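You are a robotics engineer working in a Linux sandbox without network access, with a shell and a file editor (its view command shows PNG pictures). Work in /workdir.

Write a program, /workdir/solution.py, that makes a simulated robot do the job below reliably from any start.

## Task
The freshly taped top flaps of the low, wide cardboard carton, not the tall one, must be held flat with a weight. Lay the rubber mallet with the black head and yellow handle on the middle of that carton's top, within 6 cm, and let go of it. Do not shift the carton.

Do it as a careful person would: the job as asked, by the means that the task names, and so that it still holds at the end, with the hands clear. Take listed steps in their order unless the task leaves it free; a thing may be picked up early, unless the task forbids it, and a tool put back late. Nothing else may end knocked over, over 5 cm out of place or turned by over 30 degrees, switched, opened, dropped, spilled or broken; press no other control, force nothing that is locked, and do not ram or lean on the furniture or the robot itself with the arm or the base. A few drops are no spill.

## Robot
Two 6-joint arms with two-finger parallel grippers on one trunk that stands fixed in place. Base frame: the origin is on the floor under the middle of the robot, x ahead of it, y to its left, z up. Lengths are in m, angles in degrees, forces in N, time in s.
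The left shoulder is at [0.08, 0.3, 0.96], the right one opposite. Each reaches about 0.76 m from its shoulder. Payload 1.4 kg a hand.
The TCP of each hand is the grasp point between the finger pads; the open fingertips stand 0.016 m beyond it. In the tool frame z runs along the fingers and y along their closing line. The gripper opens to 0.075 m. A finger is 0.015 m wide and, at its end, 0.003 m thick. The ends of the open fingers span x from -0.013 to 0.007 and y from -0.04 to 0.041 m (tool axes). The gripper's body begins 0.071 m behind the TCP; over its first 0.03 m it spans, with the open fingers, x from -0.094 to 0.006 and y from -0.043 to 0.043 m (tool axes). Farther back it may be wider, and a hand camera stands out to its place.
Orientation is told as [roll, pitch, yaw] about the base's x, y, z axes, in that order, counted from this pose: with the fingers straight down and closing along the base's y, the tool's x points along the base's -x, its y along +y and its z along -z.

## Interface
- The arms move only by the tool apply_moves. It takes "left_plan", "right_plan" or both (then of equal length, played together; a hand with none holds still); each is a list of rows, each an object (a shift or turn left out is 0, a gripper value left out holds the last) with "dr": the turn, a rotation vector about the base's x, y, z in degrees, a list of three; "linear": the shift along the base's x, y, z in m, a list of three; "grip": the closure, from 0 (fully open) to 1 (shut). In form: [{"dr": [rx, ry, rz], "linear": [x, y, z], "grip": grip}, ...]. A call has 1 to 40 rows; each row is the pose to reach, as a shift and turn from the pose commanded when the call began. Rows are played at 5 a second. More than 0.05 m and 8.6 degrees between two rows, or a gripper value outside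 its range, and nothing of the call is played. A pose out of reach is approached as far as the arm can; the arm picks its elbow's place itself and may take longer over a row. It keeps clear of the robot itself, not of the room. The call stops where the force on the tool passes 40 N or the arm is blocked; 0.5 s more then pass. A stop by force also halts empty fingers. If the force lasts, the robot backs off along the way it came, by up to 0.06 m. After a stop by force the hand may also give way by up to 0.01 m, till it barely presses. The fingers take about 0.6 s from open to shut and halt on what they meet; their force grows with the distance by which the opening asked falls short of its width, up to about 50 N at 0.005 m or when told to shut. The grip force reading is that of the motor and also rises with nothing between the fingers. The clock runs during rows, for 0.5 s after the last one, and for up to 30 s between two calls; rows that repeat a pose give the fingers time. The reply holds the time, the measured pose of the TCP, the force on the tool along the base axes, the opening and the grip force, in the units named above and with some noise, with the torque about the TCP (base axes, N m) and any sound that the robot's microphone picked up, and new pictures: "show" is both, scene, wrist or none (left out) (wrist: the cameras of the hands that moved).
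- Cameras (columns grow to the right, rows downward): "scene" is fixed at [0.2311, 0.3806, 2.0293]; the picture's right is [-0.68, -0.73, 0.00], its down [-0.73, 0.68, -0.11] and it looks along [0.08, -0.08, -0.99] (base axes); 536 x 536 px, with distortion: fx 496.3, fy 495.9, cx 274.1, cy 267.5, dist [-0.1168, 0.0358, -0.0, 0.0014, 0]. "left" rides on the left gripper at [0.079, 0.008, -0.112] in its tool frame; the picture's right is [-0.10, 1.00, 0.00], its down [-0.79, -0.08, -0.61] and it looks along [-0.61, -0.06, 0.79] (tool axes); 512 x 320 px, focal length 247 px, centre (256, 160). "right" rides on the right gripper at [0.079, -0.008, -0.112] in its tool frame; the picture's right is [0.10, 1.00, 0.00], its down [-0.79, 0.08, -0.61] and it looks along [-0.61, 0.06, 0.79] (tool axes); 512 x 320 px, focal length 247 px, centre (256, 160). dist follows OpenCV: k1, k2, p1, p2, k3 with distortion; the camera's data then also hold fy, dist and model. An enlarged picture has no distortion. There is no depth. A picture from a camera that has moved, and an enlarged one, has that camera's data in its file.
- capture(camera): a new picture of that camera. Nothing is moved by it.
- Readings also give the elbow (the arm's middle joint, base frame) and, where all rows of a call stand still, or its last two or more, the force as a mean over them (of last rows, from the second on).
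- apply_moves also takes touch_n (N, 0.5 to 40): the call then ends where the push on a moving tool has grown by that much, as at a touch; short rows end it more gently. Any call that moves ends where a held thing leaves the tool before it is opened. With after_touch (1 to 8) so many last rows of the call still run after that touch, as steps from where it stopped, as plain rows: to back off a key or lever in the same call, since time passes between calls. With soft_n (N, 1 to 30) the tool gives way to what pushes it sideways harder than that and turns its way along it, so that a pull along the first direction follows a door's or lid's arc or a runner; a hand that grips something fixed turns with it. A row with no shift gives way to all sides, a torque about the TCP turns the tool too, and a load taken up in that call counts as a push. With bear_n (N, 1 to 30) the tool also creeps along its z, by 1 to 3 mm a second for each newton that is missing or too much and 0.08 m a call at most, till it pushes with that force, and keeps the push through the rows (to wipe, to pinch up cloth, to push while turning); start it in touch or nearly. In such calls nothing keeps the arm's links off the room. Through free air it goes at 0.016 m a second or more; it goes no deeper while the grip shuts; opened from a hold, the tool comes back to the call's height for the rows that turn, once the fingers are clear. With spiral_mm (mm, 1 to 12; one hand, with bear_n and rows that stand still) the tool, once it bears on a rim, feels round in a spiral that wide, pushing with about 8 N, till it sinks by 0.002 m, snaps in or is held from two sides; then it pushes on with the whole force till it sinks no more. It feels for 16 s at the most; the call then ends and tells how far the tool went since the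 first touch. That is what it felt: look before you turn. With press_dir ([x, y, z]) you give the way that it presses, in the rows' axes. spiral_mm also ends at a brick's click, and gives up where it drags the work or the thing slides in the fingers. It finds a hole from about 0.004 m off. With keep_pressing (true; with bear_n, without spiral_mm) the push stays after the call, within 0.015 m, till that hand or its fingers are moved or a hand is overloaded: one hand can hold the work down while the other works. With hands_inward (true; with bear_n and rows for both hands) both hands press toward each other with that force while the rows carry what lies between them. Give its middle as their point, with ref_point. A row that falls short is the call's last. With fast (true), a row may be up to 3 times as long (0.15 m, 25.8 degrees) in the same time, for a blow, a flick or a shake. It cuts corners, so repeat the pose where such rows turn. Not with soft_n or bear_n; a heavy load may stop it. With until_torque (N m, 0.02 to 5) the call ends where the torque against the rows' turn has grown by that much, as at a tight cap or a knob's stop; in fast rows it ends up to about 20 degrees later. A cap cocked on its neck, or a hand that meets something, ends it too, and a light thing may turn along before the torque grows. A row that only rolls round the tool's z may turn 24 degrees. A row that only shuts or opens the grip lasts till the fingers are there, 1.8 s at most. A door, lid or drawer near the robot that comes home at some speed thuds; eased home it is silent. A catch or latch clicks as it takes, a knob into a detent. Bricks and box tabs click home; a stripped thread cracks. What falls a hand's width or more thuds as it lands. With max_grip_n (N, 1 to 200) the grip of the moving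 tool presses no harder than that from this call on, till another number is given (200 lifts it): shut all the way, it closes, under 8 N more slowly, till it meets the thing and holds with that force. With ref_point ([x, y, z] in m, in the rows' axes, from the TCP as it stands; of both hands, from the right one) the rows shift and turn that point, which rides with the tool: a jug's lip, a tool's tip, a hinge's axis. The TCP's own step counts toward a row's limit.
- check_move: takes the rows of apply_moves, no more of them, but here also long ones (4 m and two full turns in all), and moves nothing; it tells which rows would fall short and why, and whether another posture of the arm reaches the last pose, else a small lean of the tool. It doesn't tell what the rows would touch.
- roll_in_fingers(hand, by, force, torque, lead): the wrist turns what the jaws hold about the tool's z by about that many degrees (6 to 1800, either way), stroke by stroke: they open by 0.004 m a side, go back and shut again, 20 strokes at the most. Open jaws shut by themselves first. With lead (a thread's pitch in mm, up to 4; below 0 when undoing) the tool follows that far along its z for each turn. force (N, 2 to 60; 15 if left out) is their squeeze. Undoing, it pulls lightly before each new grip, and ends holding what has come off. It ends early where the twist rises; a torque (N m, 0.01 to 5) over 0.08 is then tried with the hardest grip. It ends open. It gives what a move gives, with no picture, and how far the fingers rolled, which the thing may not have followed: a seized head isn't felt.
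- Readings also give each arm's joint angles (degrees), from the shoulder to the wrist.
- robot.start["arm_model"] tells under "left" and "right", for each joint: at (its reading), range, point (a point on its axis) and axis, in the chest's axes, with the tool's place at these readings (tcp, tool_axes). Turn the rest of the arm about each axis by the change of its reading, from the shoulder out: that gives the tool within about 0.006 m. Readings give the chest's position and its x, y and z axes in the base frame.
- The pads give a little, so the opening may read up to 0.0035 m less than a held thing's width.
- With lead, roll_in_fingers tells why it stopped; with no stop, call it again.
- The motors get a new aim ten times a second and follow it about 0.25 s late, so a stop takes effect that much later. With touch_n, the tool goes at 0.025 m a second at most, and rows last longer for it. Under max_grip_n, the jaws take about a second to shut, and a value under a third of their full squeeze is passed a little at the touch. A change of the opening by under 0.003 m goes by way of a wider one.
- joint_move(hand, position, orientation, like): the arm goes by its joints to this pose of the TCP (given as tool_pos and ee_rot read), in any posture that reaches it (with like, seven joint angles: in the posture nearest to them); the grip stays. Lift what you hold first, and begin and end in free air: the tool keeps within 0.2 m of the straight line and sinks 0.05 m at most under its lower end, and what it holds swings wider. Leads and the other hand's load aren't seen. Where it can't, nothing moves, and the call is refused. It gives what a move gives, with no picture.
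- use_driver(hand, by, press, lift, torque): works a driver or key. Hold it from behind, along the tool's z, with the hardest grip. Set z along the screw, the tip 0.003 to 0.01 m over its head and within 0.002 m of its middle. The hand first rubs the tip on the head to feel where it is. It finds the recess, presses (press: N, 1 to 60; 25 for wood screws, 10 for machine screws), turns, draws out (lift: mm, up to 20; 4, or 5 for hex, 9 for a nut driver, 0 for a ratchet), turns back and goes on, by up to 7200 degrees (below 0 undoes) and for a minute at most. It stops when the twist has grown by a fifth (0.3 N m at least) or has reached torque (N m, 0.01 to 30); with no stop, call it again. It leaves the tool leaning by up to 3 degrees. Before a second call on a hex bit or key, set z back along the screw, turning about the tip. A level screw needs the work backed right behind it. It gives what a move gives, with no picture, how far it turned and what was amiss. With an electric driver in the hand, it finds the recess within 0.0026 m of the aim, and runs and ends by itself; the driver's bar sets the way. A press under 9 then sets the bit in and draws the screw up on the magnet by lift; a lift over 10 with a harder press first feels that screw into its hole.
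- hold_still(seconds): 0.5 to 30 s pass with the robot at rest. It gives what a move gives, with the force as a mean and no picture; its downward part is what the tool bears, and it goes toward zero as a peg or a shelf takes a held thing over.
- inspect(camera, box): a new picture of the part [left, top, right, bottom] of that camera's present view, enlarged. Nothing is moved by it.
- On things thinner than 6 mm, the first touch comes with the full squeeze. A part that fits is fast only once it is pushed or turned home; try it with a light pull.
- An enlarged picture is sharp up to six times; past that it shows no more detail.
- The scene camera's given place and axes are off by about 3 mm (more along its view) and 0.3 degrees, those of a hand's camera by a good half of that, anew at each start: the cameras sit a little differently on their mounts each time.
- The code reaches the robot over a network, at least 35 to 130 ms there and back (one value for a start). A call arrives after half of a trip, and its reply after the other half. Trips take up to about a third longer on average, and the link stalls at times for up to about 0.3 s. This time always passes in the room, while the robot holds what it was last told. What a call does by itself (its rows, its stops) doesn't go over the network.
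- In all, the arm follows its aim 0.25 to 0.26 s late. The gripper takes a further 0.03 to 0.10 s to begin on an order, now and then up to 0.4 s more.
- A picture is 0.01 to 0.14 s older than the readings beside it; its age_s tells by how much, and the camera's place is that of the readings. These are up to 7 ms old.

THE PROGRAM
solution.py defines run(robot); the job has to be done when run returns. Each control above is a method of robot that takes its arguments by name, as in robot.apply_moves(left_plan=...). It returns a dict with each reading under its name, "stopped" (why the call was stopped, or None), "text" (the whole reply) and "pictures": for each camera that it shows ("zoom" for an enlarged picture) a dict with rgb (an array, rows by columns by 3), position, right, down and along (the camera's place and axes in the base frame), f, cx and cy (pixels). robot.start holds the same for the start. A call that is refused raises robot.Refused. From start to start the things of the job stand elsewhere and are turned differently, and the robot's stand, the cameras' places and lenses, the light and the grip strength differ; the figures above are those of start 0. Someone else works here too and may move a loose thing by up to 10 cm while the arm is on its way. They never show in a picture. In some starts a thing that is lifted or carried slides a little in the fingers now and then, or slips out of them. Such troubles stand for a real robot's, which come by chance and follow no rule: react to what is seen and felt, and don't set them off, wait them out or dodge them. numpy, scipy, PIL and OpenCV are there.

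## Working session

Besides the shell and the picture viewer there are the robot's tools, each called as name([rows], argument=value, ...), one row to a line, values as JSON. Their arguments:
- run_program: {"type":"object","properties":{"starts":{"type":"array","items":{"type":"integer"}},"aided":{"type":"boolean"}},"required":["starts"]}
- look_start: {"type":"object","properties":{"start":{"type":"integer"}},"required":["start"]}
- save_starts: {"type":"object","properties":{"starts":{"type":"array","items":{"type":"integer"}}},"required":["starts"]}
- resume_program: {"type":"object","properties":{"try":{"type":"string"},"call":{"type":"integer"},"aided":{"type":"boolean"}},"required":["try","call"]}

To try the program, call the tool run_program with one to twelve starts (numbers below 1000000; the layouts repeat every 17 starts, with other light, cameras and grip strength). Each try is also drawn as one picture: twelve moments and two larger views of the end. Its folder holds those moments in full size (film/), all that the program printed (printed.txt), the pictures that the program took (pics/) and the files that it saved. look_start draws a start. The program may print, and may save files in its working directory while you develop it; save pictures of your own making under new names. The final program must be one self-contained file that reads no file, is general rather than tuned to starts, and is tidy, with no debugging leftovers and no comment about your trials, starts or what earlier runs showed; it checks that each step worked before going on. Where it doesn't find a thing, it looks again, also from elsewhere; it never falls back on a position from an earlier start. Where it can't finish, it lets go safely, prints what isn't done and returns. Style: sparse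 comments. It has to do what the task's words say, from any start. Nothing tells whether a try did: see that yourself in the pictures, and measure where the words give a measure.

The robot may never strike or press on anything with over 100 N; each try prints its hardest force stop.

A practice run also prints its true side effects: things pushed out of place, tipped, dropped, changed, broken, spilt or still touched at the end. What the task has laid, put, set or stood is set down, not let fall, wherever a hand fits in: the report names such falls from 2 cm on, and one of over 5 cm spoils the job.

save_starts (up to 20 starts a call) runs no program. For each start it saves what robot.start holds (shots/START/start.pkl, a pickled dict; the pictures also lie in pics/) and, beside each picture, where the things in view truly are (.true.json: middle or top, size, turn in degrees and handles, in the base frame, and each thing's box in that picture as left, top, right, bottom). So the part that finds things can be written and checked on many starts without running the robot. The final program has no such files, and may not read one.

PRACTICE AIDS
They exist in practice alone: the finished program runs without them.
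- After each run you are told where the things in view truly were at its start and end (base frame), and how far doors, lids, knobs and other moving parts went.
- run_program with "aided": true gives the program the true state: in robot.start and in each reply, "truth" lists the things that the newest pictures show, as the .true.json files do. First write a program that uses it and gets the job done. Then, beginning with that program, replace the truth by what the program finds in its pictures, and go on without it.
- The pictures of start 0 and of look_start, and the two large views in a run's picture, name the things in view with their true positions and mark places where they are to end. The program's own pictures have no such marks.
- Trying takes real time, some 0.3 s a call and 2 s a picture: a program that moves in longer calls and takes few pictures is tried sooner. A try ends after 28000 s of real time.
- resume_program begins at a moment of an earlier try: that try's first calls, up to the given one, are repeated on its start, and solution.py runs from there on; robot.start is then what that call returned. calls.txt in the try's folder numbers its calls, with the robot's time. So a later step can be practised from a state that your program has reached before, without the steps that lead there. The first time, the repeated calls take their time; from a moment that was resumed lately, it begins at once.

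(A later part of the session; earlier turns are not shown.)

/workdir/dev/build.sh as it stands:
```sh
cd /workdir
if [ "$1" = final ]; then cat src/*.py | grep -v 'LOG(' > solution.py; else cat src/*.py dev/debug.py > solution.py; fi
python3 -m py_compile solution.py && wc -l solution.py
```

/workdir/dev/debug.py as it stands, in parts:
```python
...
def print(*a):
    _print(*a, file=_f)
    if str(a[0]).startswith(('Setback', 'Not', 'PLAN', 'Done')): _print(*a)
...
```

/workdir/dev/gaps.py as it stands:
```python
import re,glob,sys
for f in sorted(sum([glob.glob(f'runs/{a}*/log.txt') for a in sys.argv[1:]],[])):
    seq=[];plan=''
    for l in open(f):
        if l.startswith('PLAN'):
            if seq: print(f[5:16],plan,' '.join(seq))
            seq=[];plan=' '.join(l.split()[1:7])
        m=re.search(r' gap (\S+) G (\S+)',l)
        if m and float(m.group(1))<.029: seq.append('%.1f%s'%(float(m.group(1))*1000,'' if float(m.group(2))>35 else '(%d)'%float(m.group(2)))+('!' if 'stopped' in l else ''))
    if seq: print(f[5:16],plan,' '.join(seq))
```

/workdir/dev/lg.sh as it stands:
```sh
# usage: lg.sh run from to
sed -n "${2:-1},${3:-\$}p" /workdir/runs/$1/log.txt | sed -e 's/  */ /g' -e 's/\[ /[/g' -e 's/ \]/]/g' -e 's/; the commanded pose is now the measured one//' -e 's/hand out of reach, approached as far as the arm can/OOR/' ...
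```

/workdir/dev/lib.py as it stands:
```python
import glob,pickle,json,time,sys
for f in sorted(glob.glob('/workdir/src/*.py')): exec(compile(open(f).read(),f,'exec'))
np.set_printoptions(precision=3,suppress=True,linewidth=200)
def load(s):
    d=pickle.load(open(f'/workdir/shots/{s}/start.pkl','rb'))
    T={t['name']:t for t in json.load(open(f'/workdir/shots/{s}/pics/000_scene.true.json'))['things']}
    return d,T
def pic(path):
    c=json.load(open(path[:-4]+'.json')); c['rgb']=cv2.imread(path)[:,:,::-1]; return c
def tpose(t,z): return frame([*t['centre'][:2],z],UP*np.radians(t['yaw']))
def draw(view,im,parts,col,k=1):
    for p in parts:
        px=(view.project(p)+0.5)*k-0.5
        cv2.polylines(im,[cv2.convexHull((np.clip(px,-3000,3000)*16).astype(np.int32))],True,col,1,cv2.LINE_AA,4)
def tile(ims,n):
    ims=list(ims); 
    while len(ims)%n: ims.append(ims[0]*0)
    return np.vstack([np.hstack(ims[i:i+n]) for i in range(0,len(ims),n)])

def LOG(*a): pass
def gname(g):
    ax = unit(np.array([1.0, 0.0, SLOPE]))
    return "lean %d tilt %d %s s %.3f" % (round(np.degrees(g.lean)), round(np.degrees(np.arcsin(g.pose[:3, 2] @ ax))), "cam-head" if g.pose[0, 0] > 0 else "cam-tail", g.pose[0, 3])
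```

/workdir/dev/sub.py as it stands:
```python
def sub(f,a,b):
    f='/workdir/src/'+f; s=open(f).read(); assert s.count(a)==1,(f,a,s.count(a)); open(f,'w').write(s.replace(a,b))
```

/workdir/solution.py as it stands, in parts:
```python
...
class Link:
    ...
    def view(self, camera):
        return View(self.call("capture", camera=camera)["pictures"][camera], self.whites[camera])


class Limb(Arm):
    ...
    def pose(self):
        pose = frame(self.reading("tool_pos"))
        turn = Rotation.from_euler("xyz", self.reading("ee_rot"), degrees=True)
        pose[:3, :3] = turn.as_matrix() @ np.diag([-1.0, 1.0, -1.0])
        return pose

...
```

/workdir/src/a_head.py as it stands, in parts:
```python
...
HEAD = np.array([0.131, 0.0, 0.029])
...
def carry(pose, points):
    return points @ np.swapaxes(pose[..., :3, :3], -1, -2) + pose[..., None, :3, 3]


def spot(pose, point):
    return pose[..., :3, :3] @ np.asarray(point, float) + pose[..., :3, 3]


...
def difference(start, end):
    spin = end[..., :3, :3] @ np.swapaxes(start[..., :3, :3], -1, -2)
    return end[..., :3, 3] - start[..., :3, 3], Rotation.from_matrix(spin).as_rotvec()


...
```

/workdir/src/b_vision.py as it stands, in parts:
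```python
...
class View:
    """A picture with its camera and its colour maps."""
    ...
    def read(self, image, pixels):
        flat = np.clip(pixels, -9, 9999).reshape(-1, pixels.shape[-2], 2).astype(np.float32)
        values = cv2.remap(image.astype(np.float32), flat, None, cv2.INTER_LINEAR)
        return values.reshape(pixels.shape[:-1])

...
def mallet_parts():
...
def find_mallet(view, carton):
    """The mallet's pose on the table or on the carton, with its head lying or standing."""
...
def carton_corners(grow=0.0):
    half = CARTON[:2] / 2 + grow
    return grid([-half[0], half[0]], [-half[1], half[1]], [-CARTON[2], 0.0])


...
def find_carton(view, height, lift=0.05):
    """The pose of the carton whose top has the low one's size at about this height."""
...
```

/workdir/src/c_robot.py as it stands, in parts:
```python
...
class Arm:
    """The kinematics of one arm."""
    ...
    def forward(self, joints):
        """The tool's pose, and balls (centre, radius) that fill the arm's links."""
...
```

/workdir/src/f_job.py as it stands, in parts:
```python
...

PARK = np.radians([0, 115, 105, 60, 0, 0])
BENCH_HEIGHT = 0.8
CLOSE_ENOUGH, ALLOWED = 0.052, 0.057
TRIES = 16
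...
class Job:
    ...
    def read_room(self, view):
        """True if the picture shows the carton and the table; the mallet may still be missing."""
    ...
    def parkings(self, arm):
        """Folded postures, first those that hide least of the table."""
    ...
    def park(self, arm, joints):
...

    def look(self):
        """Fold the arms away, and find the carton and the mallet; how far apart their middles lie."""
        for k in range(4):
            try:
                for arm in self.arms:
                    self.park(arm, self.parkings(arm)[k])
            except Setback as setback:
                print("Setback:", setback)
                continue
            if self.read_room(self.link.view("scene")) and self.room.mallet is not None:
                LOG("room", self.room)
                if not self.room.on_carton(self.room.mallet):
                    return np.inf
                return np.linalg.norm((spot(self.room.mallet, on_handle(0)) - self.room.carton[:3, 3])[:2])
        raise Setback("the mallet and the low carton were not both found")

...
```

```bash
cd /workdir && grep -E "ROOM|PLAN|Setback|Done" runs/019_start49/log.txt;  grep -E "ROOM|PLAN|Setback|Done" runs/019_start16/log.txt; python3 dev/rep.py 019; python3 dev/gaps.py 019; sh dev/lg.sh 019_start16 165 240 170
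```

```text
ROOM carton [0.811 0.08  0.924] 140 mallet [ 0.495 -0.068  0.785] -7 flat
PLAN right lean 0 tilt 28 cam-tail s 0.075 cost 14.9 roll 0 [ 0.518 -0.102  0.787] 108
Setback: stopped in row 15 (right hand): the held thing left the tool; the commanded pose is now the measured one
ROOM carton [0.811 0.08  0.924] 140 mallet [ 0.55  -0.079  0.785] -7 flat
PLAN right lean 12 tilt 28 cam-tail s 0.073 cost 22.0 roll 0 [ 0.475 -0.102  0.787] -24
ROOM carton [0.811 0.08  0.924] 140 mallet [ 0.476 -0.105  0.786] -22 flat
PLAN right lean -12 tilt 28 cam-tail s 0.073 cost 15.0 roll 0 [ 0.56  -0.145  0.787] 108
ROOM carton [0.811 0.08  0.924] 140 mallet [ 0.579 -0.146  0.786] 110 flat
PLAN left lean -54 tilt -18 cam-head s 0.075 cost 9.2 roll 10 [0.787 0.086 0.928] 92
ROOM carton [0.811 0.079 0.924] 140 mallet [0.783 0.086 0.926] 92 flat
Done: the mallet lies 2.9 cm from the middle of the low carton's top.
ROOM carton [0.783 0.02  0.917] 127 mallet [ 0.483 -0.131  0.779] 140 flat
PLAN right lean -54 tilt -18 cam-head s 0.075 cost 10.8 roll 9 [ 0.763 -0.004  0.921] 136
Setback: stopped in row 3 (right hand): the force on the tool passed its limit at 40 N (the readings are from after the stop); the commanded pose is now the measured one
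ROOM carton [0.783 0.02  0.917] 127 mallet [ 0.483 -0.131  0.779] 140 flat
PLAN right lean -44 tilt -18 cam-head s 0.075 cost 11.2 roll 20 [ 0.762 -0.005  0.925] 137
Setback: the shaft was sliding out of the fingers
ROOM carton [0.783 0.02  0.917] 127 mallet [ 0.496 -0.127  0.779] 148 flat
PLAN left lean 44 tilt -18 cam-head s 0.075 cost 11.1 roll 20 [0.781 0.051 0.925] -137
Setback: something has been moved
ROOM carton [0.783 0.02  0.917] 127 mallet [ 0.555 -0.071  0.779] 156 flat
PLAN right lean -12 tilt 0 cam-head s 0.087 cost 11.9 roll 0 [ 0.527 -0.154  0.78 ] 108
ROOM carton [0.783 0.02  0.917] 127 mallet [ 0.526 -0.15   0.779] 112 flat
PLAN left lean -54 tilt -9 cam-head s 0.081 cost 8.1 roll 10 [0.76  0.029 0.922] 80
Setback: stopped in row 11 (left hand): the held thing left the tool; the commanded pose is now the measured one
ROOM carton [0.783 0.02  0.917] 127 mallet [ 0.468 -0.28   0.777] 55 flat
PLAN left lean -54 tilt -18 cam-head s 0.075 cost 8.8 roll 9 [0.76  0.014 0.921] 88
ROOM carton [0.783 0.02  0.917] 127 mallet [0.768 0.017 0.918] 94 flat
Done: the mallet lies 1.5 cm from the middle of the low carton's top.
019_start16 car [0. 0. 1.] Fmax 20.0 sight min [0.48 0.66 0.77] held (0.0171, 0.0228) rel ['z0.830 t41', 'z0.819 t0', 'z0.942 t169'] stops 4 OOR 0 snd 0
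019_start42 car [0. 0. 1.] Fmax 20.0 sight min [0.68 0.63 0.9 ] held (0.0187, 0.0197) rel ['z0.941 t173'] stops 2 OOR 0 snd 0
019_start49 car [0. 0. 1.] Fmax 17.0 sight min [0.54 0.92 0.85] held (0.0202, 0.0236) rel ['z0.819 t0', 'z0.819 t0', 'z0.956 t1'] stops 2 OOR 0 snd 0
019_start50 car [0. 0. 1.] Fmax 17.0 sight min [0.64 0.94 0.84] held (0.0206, 0.021) rel ['z0.956 t0'] stops 0 OOR 0 snd 0
019_start51 car [0. 0. 1.] Fmax 11.0 sight min [0.22 0.02 0.54] held (0.0221, 0.0234) rel ['z0.958 t125'] stops 2 OOR 0 snd 0
019_start52 car [0. 0. 1.] Fmax 13.0 sight min [0.68 0.85 0.85] held (0.0195, 0.0201) rel ['z0.956 t0'] stops 0 OOR 0 snd 0
019_start53 car [0. 0. 1.] Fmax 14.0 sight min [0.74 0.79 0.95] held (0.0228, 0.0229) rel ['z0.956 t1'] stops 0 OOR 0 snd 0
019_start54 car [0. 0. 1.] Fmax 17.0 sight min [0.6  0.9  0.34] held (0.0207, 0.0213) rel ['z0.960 t12'] stops 0 OOR 0 snd 0
019_start55 car [0. 0. 0.] Fmax 20.0 sight min [0.75 0.87 0.96] held (0.0215, 0.0219) rel ['z0.957 t4'] stops 0 OOR 1 snd 0
019_start56 car [0. 0. 1.] Fmax 17.0 sight min [0.73 0.77 0.91] held (0.0216, 0.0218) rel ['z0.959 t1'] stops 0 OOR 1 snd 0
019_start16 right lean -44 tilt -18 cam-head 20.9 17.3 17.3 17.3 17.3 17.8(8) 17.8(9)
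019_start16 right lean -12 tilt 0 cam-head 22.6 22.6 22.6 22.6 22.6 22.6 22.6 22.8(6) 22.8(7)
019_start16 left lean -54 tilt -9 cam-head 20.3 20.3 0.0!
019_start16 left lean -54 tilt -18 cam-head 20.1 19.6 19.6 19.6 17.2 17.1 17.1 18.9(10) 19.2(9)
019_start42 right lean 54 tilt 0 cam-head 18.7 18.7 0.0!
019_start42 right lean 54 tilt 0 cam-head 19.7 19.7 19.3 19.3 19.0 19.0 19.0 19.3(8) 19.3(9)
019_start49 right lean 0 tilt 28 cam-tail 23.0 0.0(30)!
019_start49 right lean 12 tilt 28 cam-tail 23.6 23.6 23.6 23.6 23.6 23.6 23.6 23.5(7) 23.5(6)
019_start49 right lean -12 tilt 28 cam-tail 23.2 23.2 23.2 23.2 23.2 23.2 23.2 23.5(8) 23.5(7)
019_start49 left lean -54 tilt -18 cam-head 20.5 20.5 20.5 20.5 20.5 20.5 20.3 20.3 20.3(5) 20.2(3)
019_start50 right lean -44 tilt -18 cam-head 20.8 20.8 20.8 20.9 20.9 20.9 20.9 20.9 21.0(6) 20.6(2) 20.6(2)
019_start51 left lean 0 tilt 28 cam-tail 22.5 22.5 0.0!
019_start51 left lean -24 tilt 28 cam-tail 23.4 22.6 22.6 22.2 22.2 22.1 22.1 22.7(8) 22.7(8)
019_start52 left lean 54 tilt 9 cam-head 19.6 19.6 19.6 19.6 19.6 19.6 19.5 19.5 20.1(8) 20.1(8)
019_start53 left lean -24 tilt 0 cam-head 22.8 22.8 22.8 22.8 22.8 22.8 22.8 22.9(7) 22.9(6)
019_start54 left lean -44 tilt -9 cam-head 20.8 20.8 20.8 20.8 20.8 20.8 20.7 20.7 21.3(7) 21.3(6)
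019_start55 left lean -34 tilt 0 cam-head 21.5 21.5 21.5 21.5 21.5 21.5 21.5 21.9(6) 21.8(6)
019_start56 left lean 34 tilt 0 cam-head 21.6 21.6 21.6 21.6 21.6 21.6 21.6 21.8(8) 21.8(9)
 T rub [0.53, -0.151, 0.873] yaw 112.0 tilt 1 z [0.843, 0.904]
113 t232 l n11 [65 -28 133] [-5 -10 -22] -> [560 -119 1023] [64 -7 -98] F [-7 10 -3] gap 0.0 lag [18 8 36] q [2.1 2. -1.1 -2.5 -3. 4.9] stopped in row 11 (left hand): the
 T rub [0.477, -0.278, 0.782] yaw 57.0 tilt 164 z [0.707, 0.856]
Setback: stopped in row 11 (left hand): the held thing left the tool
114 t233 l n2 [0 0 0] [0 0 0] -> [561 -118 1023] [64 -7 -98] F [1 -1 1] gap 0.0499 lag [0 -1 0] q [-0.1 0.1 0.3 -0.2 -0.1 -0.] 
115 t236 l n8 [-25 1 -3] [1 2 0] -> [538 -118 1011] [61 -5 -98] F [6 -8 1] gap 0.0499 lag [-3 0 8] q [-0.2 1.2 0.6 -0.2 0.2 -0.4] 
116 t237 l n6 [-23 2 33] [-2 -2 0] -> [515 -116 1045] [64 -7 -98] F [-2 4 -2] gap 0.0499 lag [-3 0 8] q [-0.2 1.1 0.7 -0.6 0.2 -0.2] 
117 t239 l n4 [-8 -1 25] [1 0 0] -> [506 -117 1072] [64 -6 -98] F [-1 4 -2] gap 0.0499 lag [-2 0 6] q [-0.2 0.4 -0.3 0.3 0.2 -0.1] 
118 t244 l n19 [-175 346 -51] [-60 34 44] -> [334 229 1030] [0 -43 -18] F [1 -3 1] gap 0.0499 lag [-4 -1 -3] q [-0.4 0.5 0.8 0.2 0.3 -0.7] 
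119 capture scene
ROOM carton [0.783 0.02 0.917] 127 mallet [0.468 -0.28 0.777] 55 flat
PLAN left lean -54 tilt -18 cam-head s 0.075 cost 8.8 roll 9 [0.76 0.014 0.921] 88
120 t254 l n2 [0 0 0] [0 0 0] -> [333 229 1030] [0 -43 -18] F [3 1 1] gap 0.0401 lag [-4 0 -3] q [-0.3 0.4 0.6 0.3 0.2 -0.4] 
121 t261 l n26 [144 -393 -164] [48 -48 -87] -> [475 -164 871] [55 -7 -140] F [0 0 2] gap 0.0401 lag [-2 -1 -8] q [-0.2 -0.8 0.2 -0.5 0.2 0.5] 
122 capture left
 SIGHT ag 0.76 y 0.99 d 0.95 shift [-9. -13. 19.] turn [-0.3 -10.5 -0.5]
123 capture scene
124 t264 l n7 [11 -39 -13] [8 -6 -1] -> [487 -202 857] [52 3 -141] F [-3 5 1] gap 0.0401 lag [-2 -2 -7] q [-0.3 -1. -0.7 0.5 0.2 0.4] 
125 t265 l n1 [-1 1 -4] [0 1 0] -> [487 -202 855] [52 3 -140] F [-1 2 2] gap 0.0401 lag [-3 -1 -9] q [-0.3 -0.8 -0.3 0.5 0.2 -0.1] 
126 capture left
 SIGHT ag 0.81 y 0.99 d 0.94 shift [0. -0. 1.] turn [0.7 -0.1 0.]
127 t267 l n4 [17 -14 -17] [0 1 0] -> [500 -217 837] [51 3 -140] F [-5 8 1] gap 0.0401 lag [0 0 -7] q [0.1 -1.1 -1.4 1.2 -0.2 -0.3] 
128 capture left
 SIGHT ag 0.77 y 0.99 d 0.94 shift [3. -1. -1.] turn [0.1 0. 0.2]
129 t268 l n3 [7 -5 -5] [0 0 0] -> [507 -224 833] [51 3 -140] F [3 -5 0] gap 0.0401 lag [0 1 -8] q [0.2 -0.9 -0.2 -0.1 -0.4 0.] 
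130 t269 l n3 [7 -3 -7] [0 -1 0] -> [513 -228 831] [52 3 -140] F [-5 6 3] gap 0.0397 lag [2 3 -13] q [0.2 -1.5 -0.5 -0.3 0.1 0.2] 
131 t270 l n2 [3 -1 -8] [0 0 0] -> [516 -231 830] [52 3 -140] F [-9 10 5] gap 0.0402 lag [2 5 -20] q [0.4 -2. -0.2 -0.6 -0.2 0.1] 
 T rub [0.478, -0.279, 0.782] yaw 58.0 tilt 164 z [0.707, 0.856]
132 t272 l n3 [-2 0 -9] [0 1 -1] -> [515 -232 830] [52 3 -140] F [-6 3 6] gap 0.0399 lag [0 5 -29] q [0.6 -2.5 0.6 -1.5 -1.1 0.3] 
 T rub [0.479, -0.279, 0.782] yaw 58.0 tilt 164 z [0.707, 0.856]
133 t273 l n2 [0 3 -9] [0 0 0] -> [516 -232 830] [52 3 -140] F [-11 14 8] gap 0.0399 lag [-1 9 -37] q [0.7 -2.9 0.9 -1.1 -1.3 0.4] 
 T rub [0.48, -0.28, 0.782] yaw 58.0 tilt 164 z [0.707, 0.856]
134 capture left
 SIGHT ag 0.78 y 0.98 d 0.94 shift [-1. -2. -2.] turn [-0.2 0. 1.1]
135 t274 l n2 [0 0 0] [0 0 0] -> [515 -232 826] [52 3 -140] F [-9 8 8] gap 0.0313 lag [0 9 -34] q [0.7 -2.5 1.1 -1.4 -1.3 0.3] 
 T rub [0.482, -0.283, 0.782] yaw 59.0 tilt 164 z [0.707, 0.856]
136 t275 l n2 [0 0 0] [0 0 0] -> [514 -232 823] [52 3 -140] F [-6 2 7] gap 0.0201 lag [1 8 -31] q [0.6 -2.5 0.4 -0.7 -0.7 0.4] 
 T rub [0.484, -0.285, 0.781] yaw 60.0 tilt 163 z [0.706, 0.857]
137 t280 l n21 [11 -19 159] [-8 -8 0] -> [514 -228 877] [51 3 -141] F [-6 7 -6] gap 0.0196 lag [11 -14 74] q [-0.1 3.7 -1.7 -4.5 0.7 1.] 
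 T rub [0.48, -0.282, 0.83] yaw 58.0 tilt 160 z [0.748, 0.912]
138 t286 l n13 [94 101 129] [-13 -4 11] -> [613 -141 999] [62 -4 -129] F [-3 2 -9] gap 0.0196 lag [7 -1 81] q [0.2 3.8 -1.8 -5.1 0.6 1.5] 
 T rub [0.593, -0.211, 0.967] yaw 72.0 tilt 173 z [0.919, 1.016]
139 t288 l n9 [76 111 7] [-1 -2 11] -> [688 -30 1020] [64 -4 -118] F [-9 4 -7] gap 0.0196 lag [8 0 67] q [0.1 2.2 -2. -5.9 0.7 1.6] 
 T rub [0.682, -0.103, 0.993] yaw 83.0 tilt 174 z [0.949, 1.038]
140 t291 l n11 [74 122 -19] [-1 -6 12] -> [762 90 1005] [70 -3 -106] F [0 0 -4] gap 0.0172 lag [8 1 63] q [0.2 1.8 -1. -7.7 0.5 1.9] 
 T rub [0.773, 0.018, 0.981] yaw 94.0 tilt 168 z [0.931, 1.031]
141 capture scene
142 t295 l n16 [-5 -5 -88] [3 11 -2] -> [762 86 973] [67 -2 -108] F [-2 0 0] gap 0.0171 lag [3 0 7] q [0.2 0.2 0.3 -1.9 -0.4 0.2] 
 T rub [0.771, 0.016, 0.948] yaw 92.0 tilt 165 z [0.889, 1.006]
143 t298 l n10 [-14 3 -49] [1 9 1] -> [760 85 970] [66 -2 -108] F [2 0 2] gap 0.0171 lag [-10 5 -39] q [0.1 -0.9 1.5 3.7 0. -2.4] 
 T rub [0.771, 0.016, 0.946] yaw 92.0 tilt 165 z [0.887, 1.006]
144 t300 l n5 [0 0 0] [0 0 0] -> [758 86 966] [65 -2 -108] F [-8 3 1] gap 0.0189 lag [-7 4 -34] q [0.1 -0.9 1.8 2. 0.1 -1.7] 
 T rub [0.768, 0.016, 0.942] yaw 93.0 tilt 169 z [0.886, 0.999]
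145 t300 l n1 [2 -1 3] [0 -1 0] -> [758 86 966] [65 -2 -108] F [-7 2 2] gap 0.0192 lag [-6 4 -31] q [0.1 -1.1 1.3 1.7 -0. -1.5] 
 T rub [0.768, 0.016, 0.942] yaw 93.0 tilt 169 z [0.886, 0.998]
146 t302 l n2 [0 0 0] [0 0 0] -> [759 86 965] [65 -2 -108] F [-2 1 3] gap 0.0497 lag [-6 3 -31] q [0.1 -0.9 1.6 1.5 -0.2 -1.4] 
 T rub [0.767, 0.016, 0.94] yaw 94.0 tilt 173 z [0.89, 0.989]
 T car [0.783, 0.019, 0.858] yaw 127.0 tilt 0 z [0.79, 0.927]
147 t304 l n10 [-18 -5 44] [-1 -5 0] -> [737 87 968] [65 -2 -107] F [9 -3 1] gap 0.05 lag [-2 -3 11] q [-0.3 1.5 1.5 -1.5 0.2 -0.4] 
 T car [0.783, 0.019, 0.859] yaw 127.0 tilt 0 z [0.79, 0.927]
148 t306 l n4 [-25 -1 17] [0 0 0] -> [712 85 986] [65 -2 -108] F [9 -3 0] gap 0.05 lag [-2 -2 10] q [-0.2 1.3 1.2 -1.2 0. -0.2] 
149 t307 l n5 [-9 1 33] [0 0 0] -> [704 86 1017] [65 -2 -108] F [7 -3 -1] gap 0.05 lag [-3 -2 12] q [-0.3 1.2 0.4 -0.4 0.3 -0.2] 
150 t314 l n21 [-379 146 -1] [-62 41 57] -> [325 228 1031] [0 -40 -15] F [3 -2 4] gap 0.05 lag [-3 1 -2] q [0.1 0.6 0.8 0. 0.1 -0.3] 
151 capture scene
ROOM carton [0.783 0.02 0.917] 127 mallet [0.768 0.017 0.918] 94 flat
Done: the mallet lies 1.5 cm from the middle of the low carton's top.
```

```bash
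cd /workdir && cat dev/t11.py; ls dev; cat > /tmp/g.py <<'EOF'
import sys,pickle; sys.path.insert(0,'/workdir')
import glob
src=''.join(open(f).read() for f in sorted(glob.glob('/workdir/src/*.py')))
exec(src); LOG=lambda *a:None
np.set_printoptions(precision=3,suppress=True)
d=pickle.load(open('shots/3/start.pkl','rb')); a=Arm(d,'left'); print(vars(a))
for q in ([0,95,85,90,0,0],[0,100,70,90,0,0],[0,105,80,92,0,0],[0,85,65,92,0,0],[-25,85,65,92,0,0],[0,115,105,60,0,0],[0,75,55,92,0,0]):
    P,l=a.forward(np.radians(q)); c=spot(P,[.079,.008,-.112]); ax=P[:3,:3]@[-.61,-.06,.79]; print(q,P[:3,3],'cam',c,'ax',ax,'hit',c+ax*(0.79-c[2])/ax[2])
EOF
python3 /tmp/g.py
```

```text
exec(open('dev/lib.py').read())
from multiprocessing import Pool
def one(s):
    d,T=load(s); v=View(d['pictures']['scene'])
    c=find_carton(v,0.937)
    if c is None: return s,'no carton'
    m=find_mallet(v,c)
    if m is None: return s,'no mallet'
    t=T['rubber mallet']
    return s,((spot(m,on_handle(0))-t['centre'])*1000).round(),round((np.degrees(heading(m))-t['yaw']+180)%360-180,1),lies_flat(m)
with Pool(4) as p:
    for r in p.map(one,range(57)): print(*r,end=' | ')
p=pic(sorted(glob.glob('runs/010_start16/pics/*scene.png'))[-1]); v=View(p); c=find_carton(v,0.937); m=find_mallet(v,c); print(); print(spot(m,on_handle(0)),np.degrees(heading(m)),lies_flat(m))
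base.py
build.sh
debug.py
depth.py
err.py
exp1.py
gaps.py
jl.py
kin.py
lg.sh
lib.py
rep.py
show.sh
sub.py
sv.py
t1.py
t10.py
t11.py
t12.py
t13.py
t2.py
t3.py
t4.py
t5.py
t6.py
t7.py
t8.py
t9.py
vis0.py
{'side': 'left', 'outward': np.float64(1.0), 'base': array([0.06, 0.3 , 0.96]), 'offset': np.float64(0.020000000000000004), 'upper': np.float64(0.26399291657163837), 'lower': np.float64(0.25217315479646124), 'wrist': np.float64(0.07404928057800006), 'tcp': array([0.044, 0.   , 0.166]), 'drift': None}
[0, 95, 85, 90, 0, 0] [0.304 0.3   1.022] cam [0.206 0.308 1.119] ax [ 0.738 -0.06  -0.672] hit [0.568 0.279 0.79 ]
[0, 100, 70, 90, 0, 0] [0.335 0.3   1.116] cam [0.21  0.308 1.173] ax [ 0.923 -0.06  -0.379] hit [1.144 0.247 0.79 ]
[0, 105, 80, 92, 0, 0] [0.294 0.3   1.083] cam [0.177 0.308 1.155] ax [ 0.87  -0.06  -0.489] hit [0.827 0.263 0.79 ]
[0, 85, 65, 92, 0, 0] [0.372 0.3   1.067] cam [0.263 0.308 1.149] ax [ 0.824 -0.06  -0.563] hit [0.789 0.27  0.79 ]
[-25, 85, 65, 92, 0, 0] [0.343 0.168 1.067] cam [0.247 0.222 1.149] ax [ 0.722 -0.403 -0.563] hit [ 0.708 -0.035  0.79 ]
[0, 115, 105, 60, 0, 0] [0.338 0.3   1.031] cam [0.205 0.308 1.066] ax [ 0.975 -0.06  -0.213] hit [1.467 0.231 0.79 ]
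[0, 75, 55, 92, 0, 0] [0.418 0.3   1.059] cam [0.308 0.308 1.141] ax [ 0.824 -0.06  -0.563] hit [0.822 0.271 0.79 ]
```

```bash
cd /workdir && python3 - <<'EOF'
exec(open('dev/sub.py').read())
sub('f_job.py', '''PARK = np.radians([0, 115, 105, 60, 0, 0])
''', '''PARK = np.radians([0, 115, 105, 60, 0, 0])
PEEK = np.radians([0, 95, 85, 90, 0, 0])
''')
sub('f_job.py', '''    def look(self):
''', '''    def peek(self, arm, turn):
        """A picture of the table from the hand's camera."""
        x, y, _ = self.room.table.pose[:3, 3] - arm.base
        self.park(arm, PEEK + [np.arctan2(y, x) + turn, 0, 0, 0, 0, 0])
        return self.link.view(arm.side)

    def look(self):
''')
EOF
cat dev/lib.py
cat > dev/exp_peek.py <<'EOF'

def _run(robot):
    j = Job(robot); j.read_room(j.view); j.look(); out = []
    for k, turn in enumerate((0.0, 0.3)):
        for arm in j.arms:
            v = j.peek(arm, turn * arm.outward); out.append((arm.side, v.data, v.white, arm.pose, arm.gap))
            j.park(arm, j.parkings(arm)[k])
    _pk.dump((j.room.carton, j.room.mallet, out), open("peek.pkl", "wb"))
EOF
sh dev/build.sh; cat dev/exp_peek.py >> solution.py
```

```text
import glob,pickle,json,time,sys
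for f in sorted(glob.glob('/workdir/src/*.py')): exec(compile(open(f).read(),f,'exec'))
np.set_printoptions(precision=3,suppress=True,linewidth=200)
def load(s):
    d=pickle.load(open(f'/workdir/shots/{s}/start.pkl','rb'))
    T={t['name']:t for t in json.load(open(f'/workdir/shots/{s}/pics/000_scene.true.json'))['things']}
    return d,T
def pic(path):
    c=json.load(open(path[:-4]+'.json')); c['rgb']=cv2.imread(path)[:,:,::-1]; return c
def tpose(t,z): return frame([*t['centre'][:2],z],UP*np.radians(t['yaw']))
def draw(view,im,parts,col,k=1):
    for p in parts:
        px=(view.project(p)+0.5)*k-0.5
        cv2.polylines(im,[cv2.convexHull((np.clip(px,-3000,3000)*16).astype(np.int32))],True,col,1,cv2.LINE_AA,4)
def tile(ims,n):
    ims=list(ims); 
    while len(ims)%n: ims.append(ims[0]*0)
    return np.vstack([np.hstack(ims[i:i+n]) for i in range(0,len(ims),n)])

def LOG(*a): pass
def gname(g):
    ax = unit(np.array([1.0, 0.0, SLOPE]))
    return "lean %d tilt %d %s s %.3f" % (round(np.degrees(g.lean)), round(np.degrees(np.arcsin(g.pose[:3, 2] @ ax))), "cam-head" if g.pose[0, 0] > 0 else "cam-tail", g.pose[0, 3])
1240 solution.py
```

run_program(starts=[0,1,3,5,7,9,12,14], aided=true)

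```text
start 0: the program ran to its end; ended at 60 s after 15 calls; force stops 0; side effects: none; picture: runs/020_start0/film.png
truly, at the start (base frame, m): rubber mallet middle [0.433, 0.191, 0.819], turned -7.0 degrees; carton middle [0.404, 0.55, 0.859], turned -73.0 degrees; tape measure middle [0.655, 0.25, 0.823], turned -90.0 degrees
truly, at the end (base frame, m): rubber mallet middle [0.433, 0.191, 0.819], turned -7.0 degrees; carton middle [0.404, 0.55, 0.859], turned -73.0 degrees

start 1: the program ran to its end; ended at 64 s after 15 calls; force stops 0; side effects: none; picture: runs/020_start1/film.png
truly, at the start (base frame, m): rubber mallet middle [0.435, 0.167, 0.819], turned -99.0 degrees; carton middle [0.731, 0.089, 0.859], turned -94.0 degrees; tape measure middle [0.5, -0.171, 0.823], turned 180.0 degrees
truly, at the end (base frame, m): rubber mallet middle [0.435, 0.167, 0.819], turned -99.0 degrees; carton middle [0.731, 0.089, 0.859], turned -94.0 degrees; tape measure middle [0.5, -0.171, 0.823], turned 180.0 degrees

start 3: the program ran to its end; ended at 54 s after 15 calls; force stops 0; side effects: none; picture: runs/020_start3/film.png
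truly, at the start (base frame, m): rubber mallet middle [0.559, -0.123, 0.819], turned 124.0 degrees; carton middle [0.803, 0.066, 0.859], turned -128.0 degrees; tape measure middle [0.741, -0.246, 0.823], turned -135.0 degrees
truly, at the end (base frame, m): rubber mallet middle [0.559, -0.123, 0.819], turned 124.0 degrees; carton middle [0.803, 0.066, 0.859], turned -128.0 degrees

start 5: the program ran to its end; ended at 57 s after 15 calls; force stops 0; side effects: none; picture: runs/020_start5/film.png
truly, at the start (base frame, m): rubber mallet middle [0.408, -0.131, 0.819], turned 149.0 degrees; carton middle [0.648, 0.077, 0.859], turned -56.0 degrees; tape measure middle [0.652, -0.298, 0.823], turned -135.0 degrees
truly, at the end (base frame, m): rubber mallet middle [0.408, -0.131, 0.819], turned 149.0 degrees; carton middle [0.648, 0.077, 0.859], turned -56.0 degrees; tape measure middle [0.652, -0.298, 0.823], turned -135.0 degrees

start 7: the program ran to its end; ended at 57 s after 15 calls; force stops 0; side effects: none; picture: runs/020_start7/film.png
truly, at the start (base frame, m): rubber mallet middle [0.523, -0.141, 0.819], turned -45.0 degrees; carton middle [0.631, 0.062, 0.859], turned -43.0 degrees; tape measure middle [0.742, -0.318, 0.823], turned -135.0 degrees
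truly, at the end (base frame, m): rubber mallet middle [0.523, -0.141, 0.819], turned -45.0 degrees; carton middle [0.631, 0.062, 0.859], turned -43.0 degrees

start 9: the program ran to its end; ended at 56 s after 15 calls; force stops 0; side effects: none; picture: runs/020_start9/film.png
truly, at the start (base frame, m): rubber mallet middle [0.457, -0.202, 0.819], turned 140.0 degrees; carton middle [0.665, 0.105, 0.859], turned 44.0 degrees; tape measure middle [0.65, -0.297, 0.823], turned -135.0 degrees
truly, at the end (base frame, m): rubber mallet middle [0.457, -0.202, 0.819], turned 140.0 degrees; carton middle [0.665, 0.105, 0.859], turned 44.0 degrees; tape measure middle [0.65, -0.297, 0.823], turned -135.0 degrees

start 12: the program ran to its end; ended at 57 s after 15 calls; force stops 0; side effects: none; picture: runs/020_start12/film.png
truly, at the start (base frame, m): rubber mallet middle [0.476, -0.144, 0.819], turned -45.0 degrees; carton middle [0.618, 0.107, 0.859], turned -38.0 degrees; tape measure middle [0.688, -0.264, 0.823], turned -135.0 degrees
truly, at the end (base frame, m): rubber mallet middle [0.476, -0.144, 0.819], turned -45.0 degrees; carton middle [0.618, 0.107, 0.859], turned -38.0 degrees

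start 14: the program ran to its end; ended at 63 s after 15 calls; force stops 0; side effects: none; picture: runs/020_start14/film.png
truly, at the start (base frame, m): rubber mallet middle [0.379, 0.0, 0.819], turned 97.0 degrees; carton middle [0.684, -0.165, 0.859], turned 72.0 degrees; tape measure middle [0.416, -0.35, 0.823], turned 180.0 degrees
truly, at the end (base frame, m): rubber mallet middle [0.379, 0.0, 0.819], turned 97.0 degrees; carton middle [0.684, -0.165, 0.859], turned 72.0 degrees; tape measure middle [0.416, -0.35, 0.823], turned 180.0 degrees
```

```bash
cd /workdir && cat > dev/t14.py <<'EOF'
exec(open('dev/lib.py').read())
ims=[]
for f in sorted(glob.glob('runs/020*/peek.pkl')):
    c,m,out=pickle.load(open(f,'rb')); row=[]
    for side,data,white,tool,gap in out:
        v=View(data,white); im=np.ascontiguousarray(np.asarray(data['rgb'])[:,:,::-1]).copy()
        draw(v,im,[carry(m,p) for p in mallet_parts()]+[carry(c,carton_corners())],(255,0,0))
        mm=find_mallet(v,c); cc=find_carton(v,c[2,3])
        if mm is not None: draw(v,im,[carry(mm,p) for p in mallet_parts()],(0,255,0))
        if cc is not None: draw(v,im,[carry(cc,carton_corners())],(0,255,0))
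        row.append((None if mm is None else ((spot(mm,HEAD)-spot(m,HEAD))*1000).round().tolist()+[round(np.degrees(difference(m,mm)[1][2]))], None if cc is None else ((cc-c)[:3,3]*1000).round().tolist()))
        ims.append(cv2.resize(im,(384,240),interpolation=cv2.INTER_AREA))
    print(f[5:16],*row)
cv2.imwrite('v.png',tile(ims[:24],4))
EOF
python3 dev/t14.py
```

```text
020_start0/ ([19.0, 31.0, 2.0, 5], None) ([9.0, 22.0, 0.0, -7], None) ([27.0, 33.0, -3.0, 5], [-5.0, 21.0, 4.0]) (None, None)
020_start1/ ([6.0, -19.0, 6.0, 1], None) (None, None) ([7.0, -15.0, 8.0, 1], None) ([18.0, 21.0, 4.0, -3], None)
020_start12 (None, None) ([-41.0, -35.0, 24.0, 5], None) ([-39.0, -12.0, -2.0, -4], None) ([-25.0, -12.0, -9.0, -2], [-4.0, -6.0, -24.0])
020_start14 ([-4.0, -20.0, 1.0, 0], None) ([22.0, 39.0, 2.0, -2], None) ([-2.0, -16.0, 1.0, -1], None) ([37.0, -18.0, -1.0, -6], None)
020_start3/ (None, None) ([-7.0, 11.0, 1.0, -2], None) ([-13.0, -21.0, -0.0, -4], None) ([-6.0, 15.0, 7.0, -1], None)
020_start5/ (None, None) ([-13.0, -10.0, -7.0, 1], None) ([16.0, -22.0, 6.0, -2], None) ([-21.0, -6.0, -4.0, 1], None)
020_start7/ (None, [7.0, -2.0, 3.0]) ([14.0, 4.0, 27.0, 4], None) ([1.0, 7.0, 1.0, 1], [3.0, -1.0, 2.0]) ([79.0, 4.0, 0.0, 6], None)
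020_start9/ (None, None) ([-12.0, -12.0, -6.0, 1], None) ([-18.0, 14.0, 1.0, 3], None) ([-15.0, -2.0, -9.0, 0], None)
```

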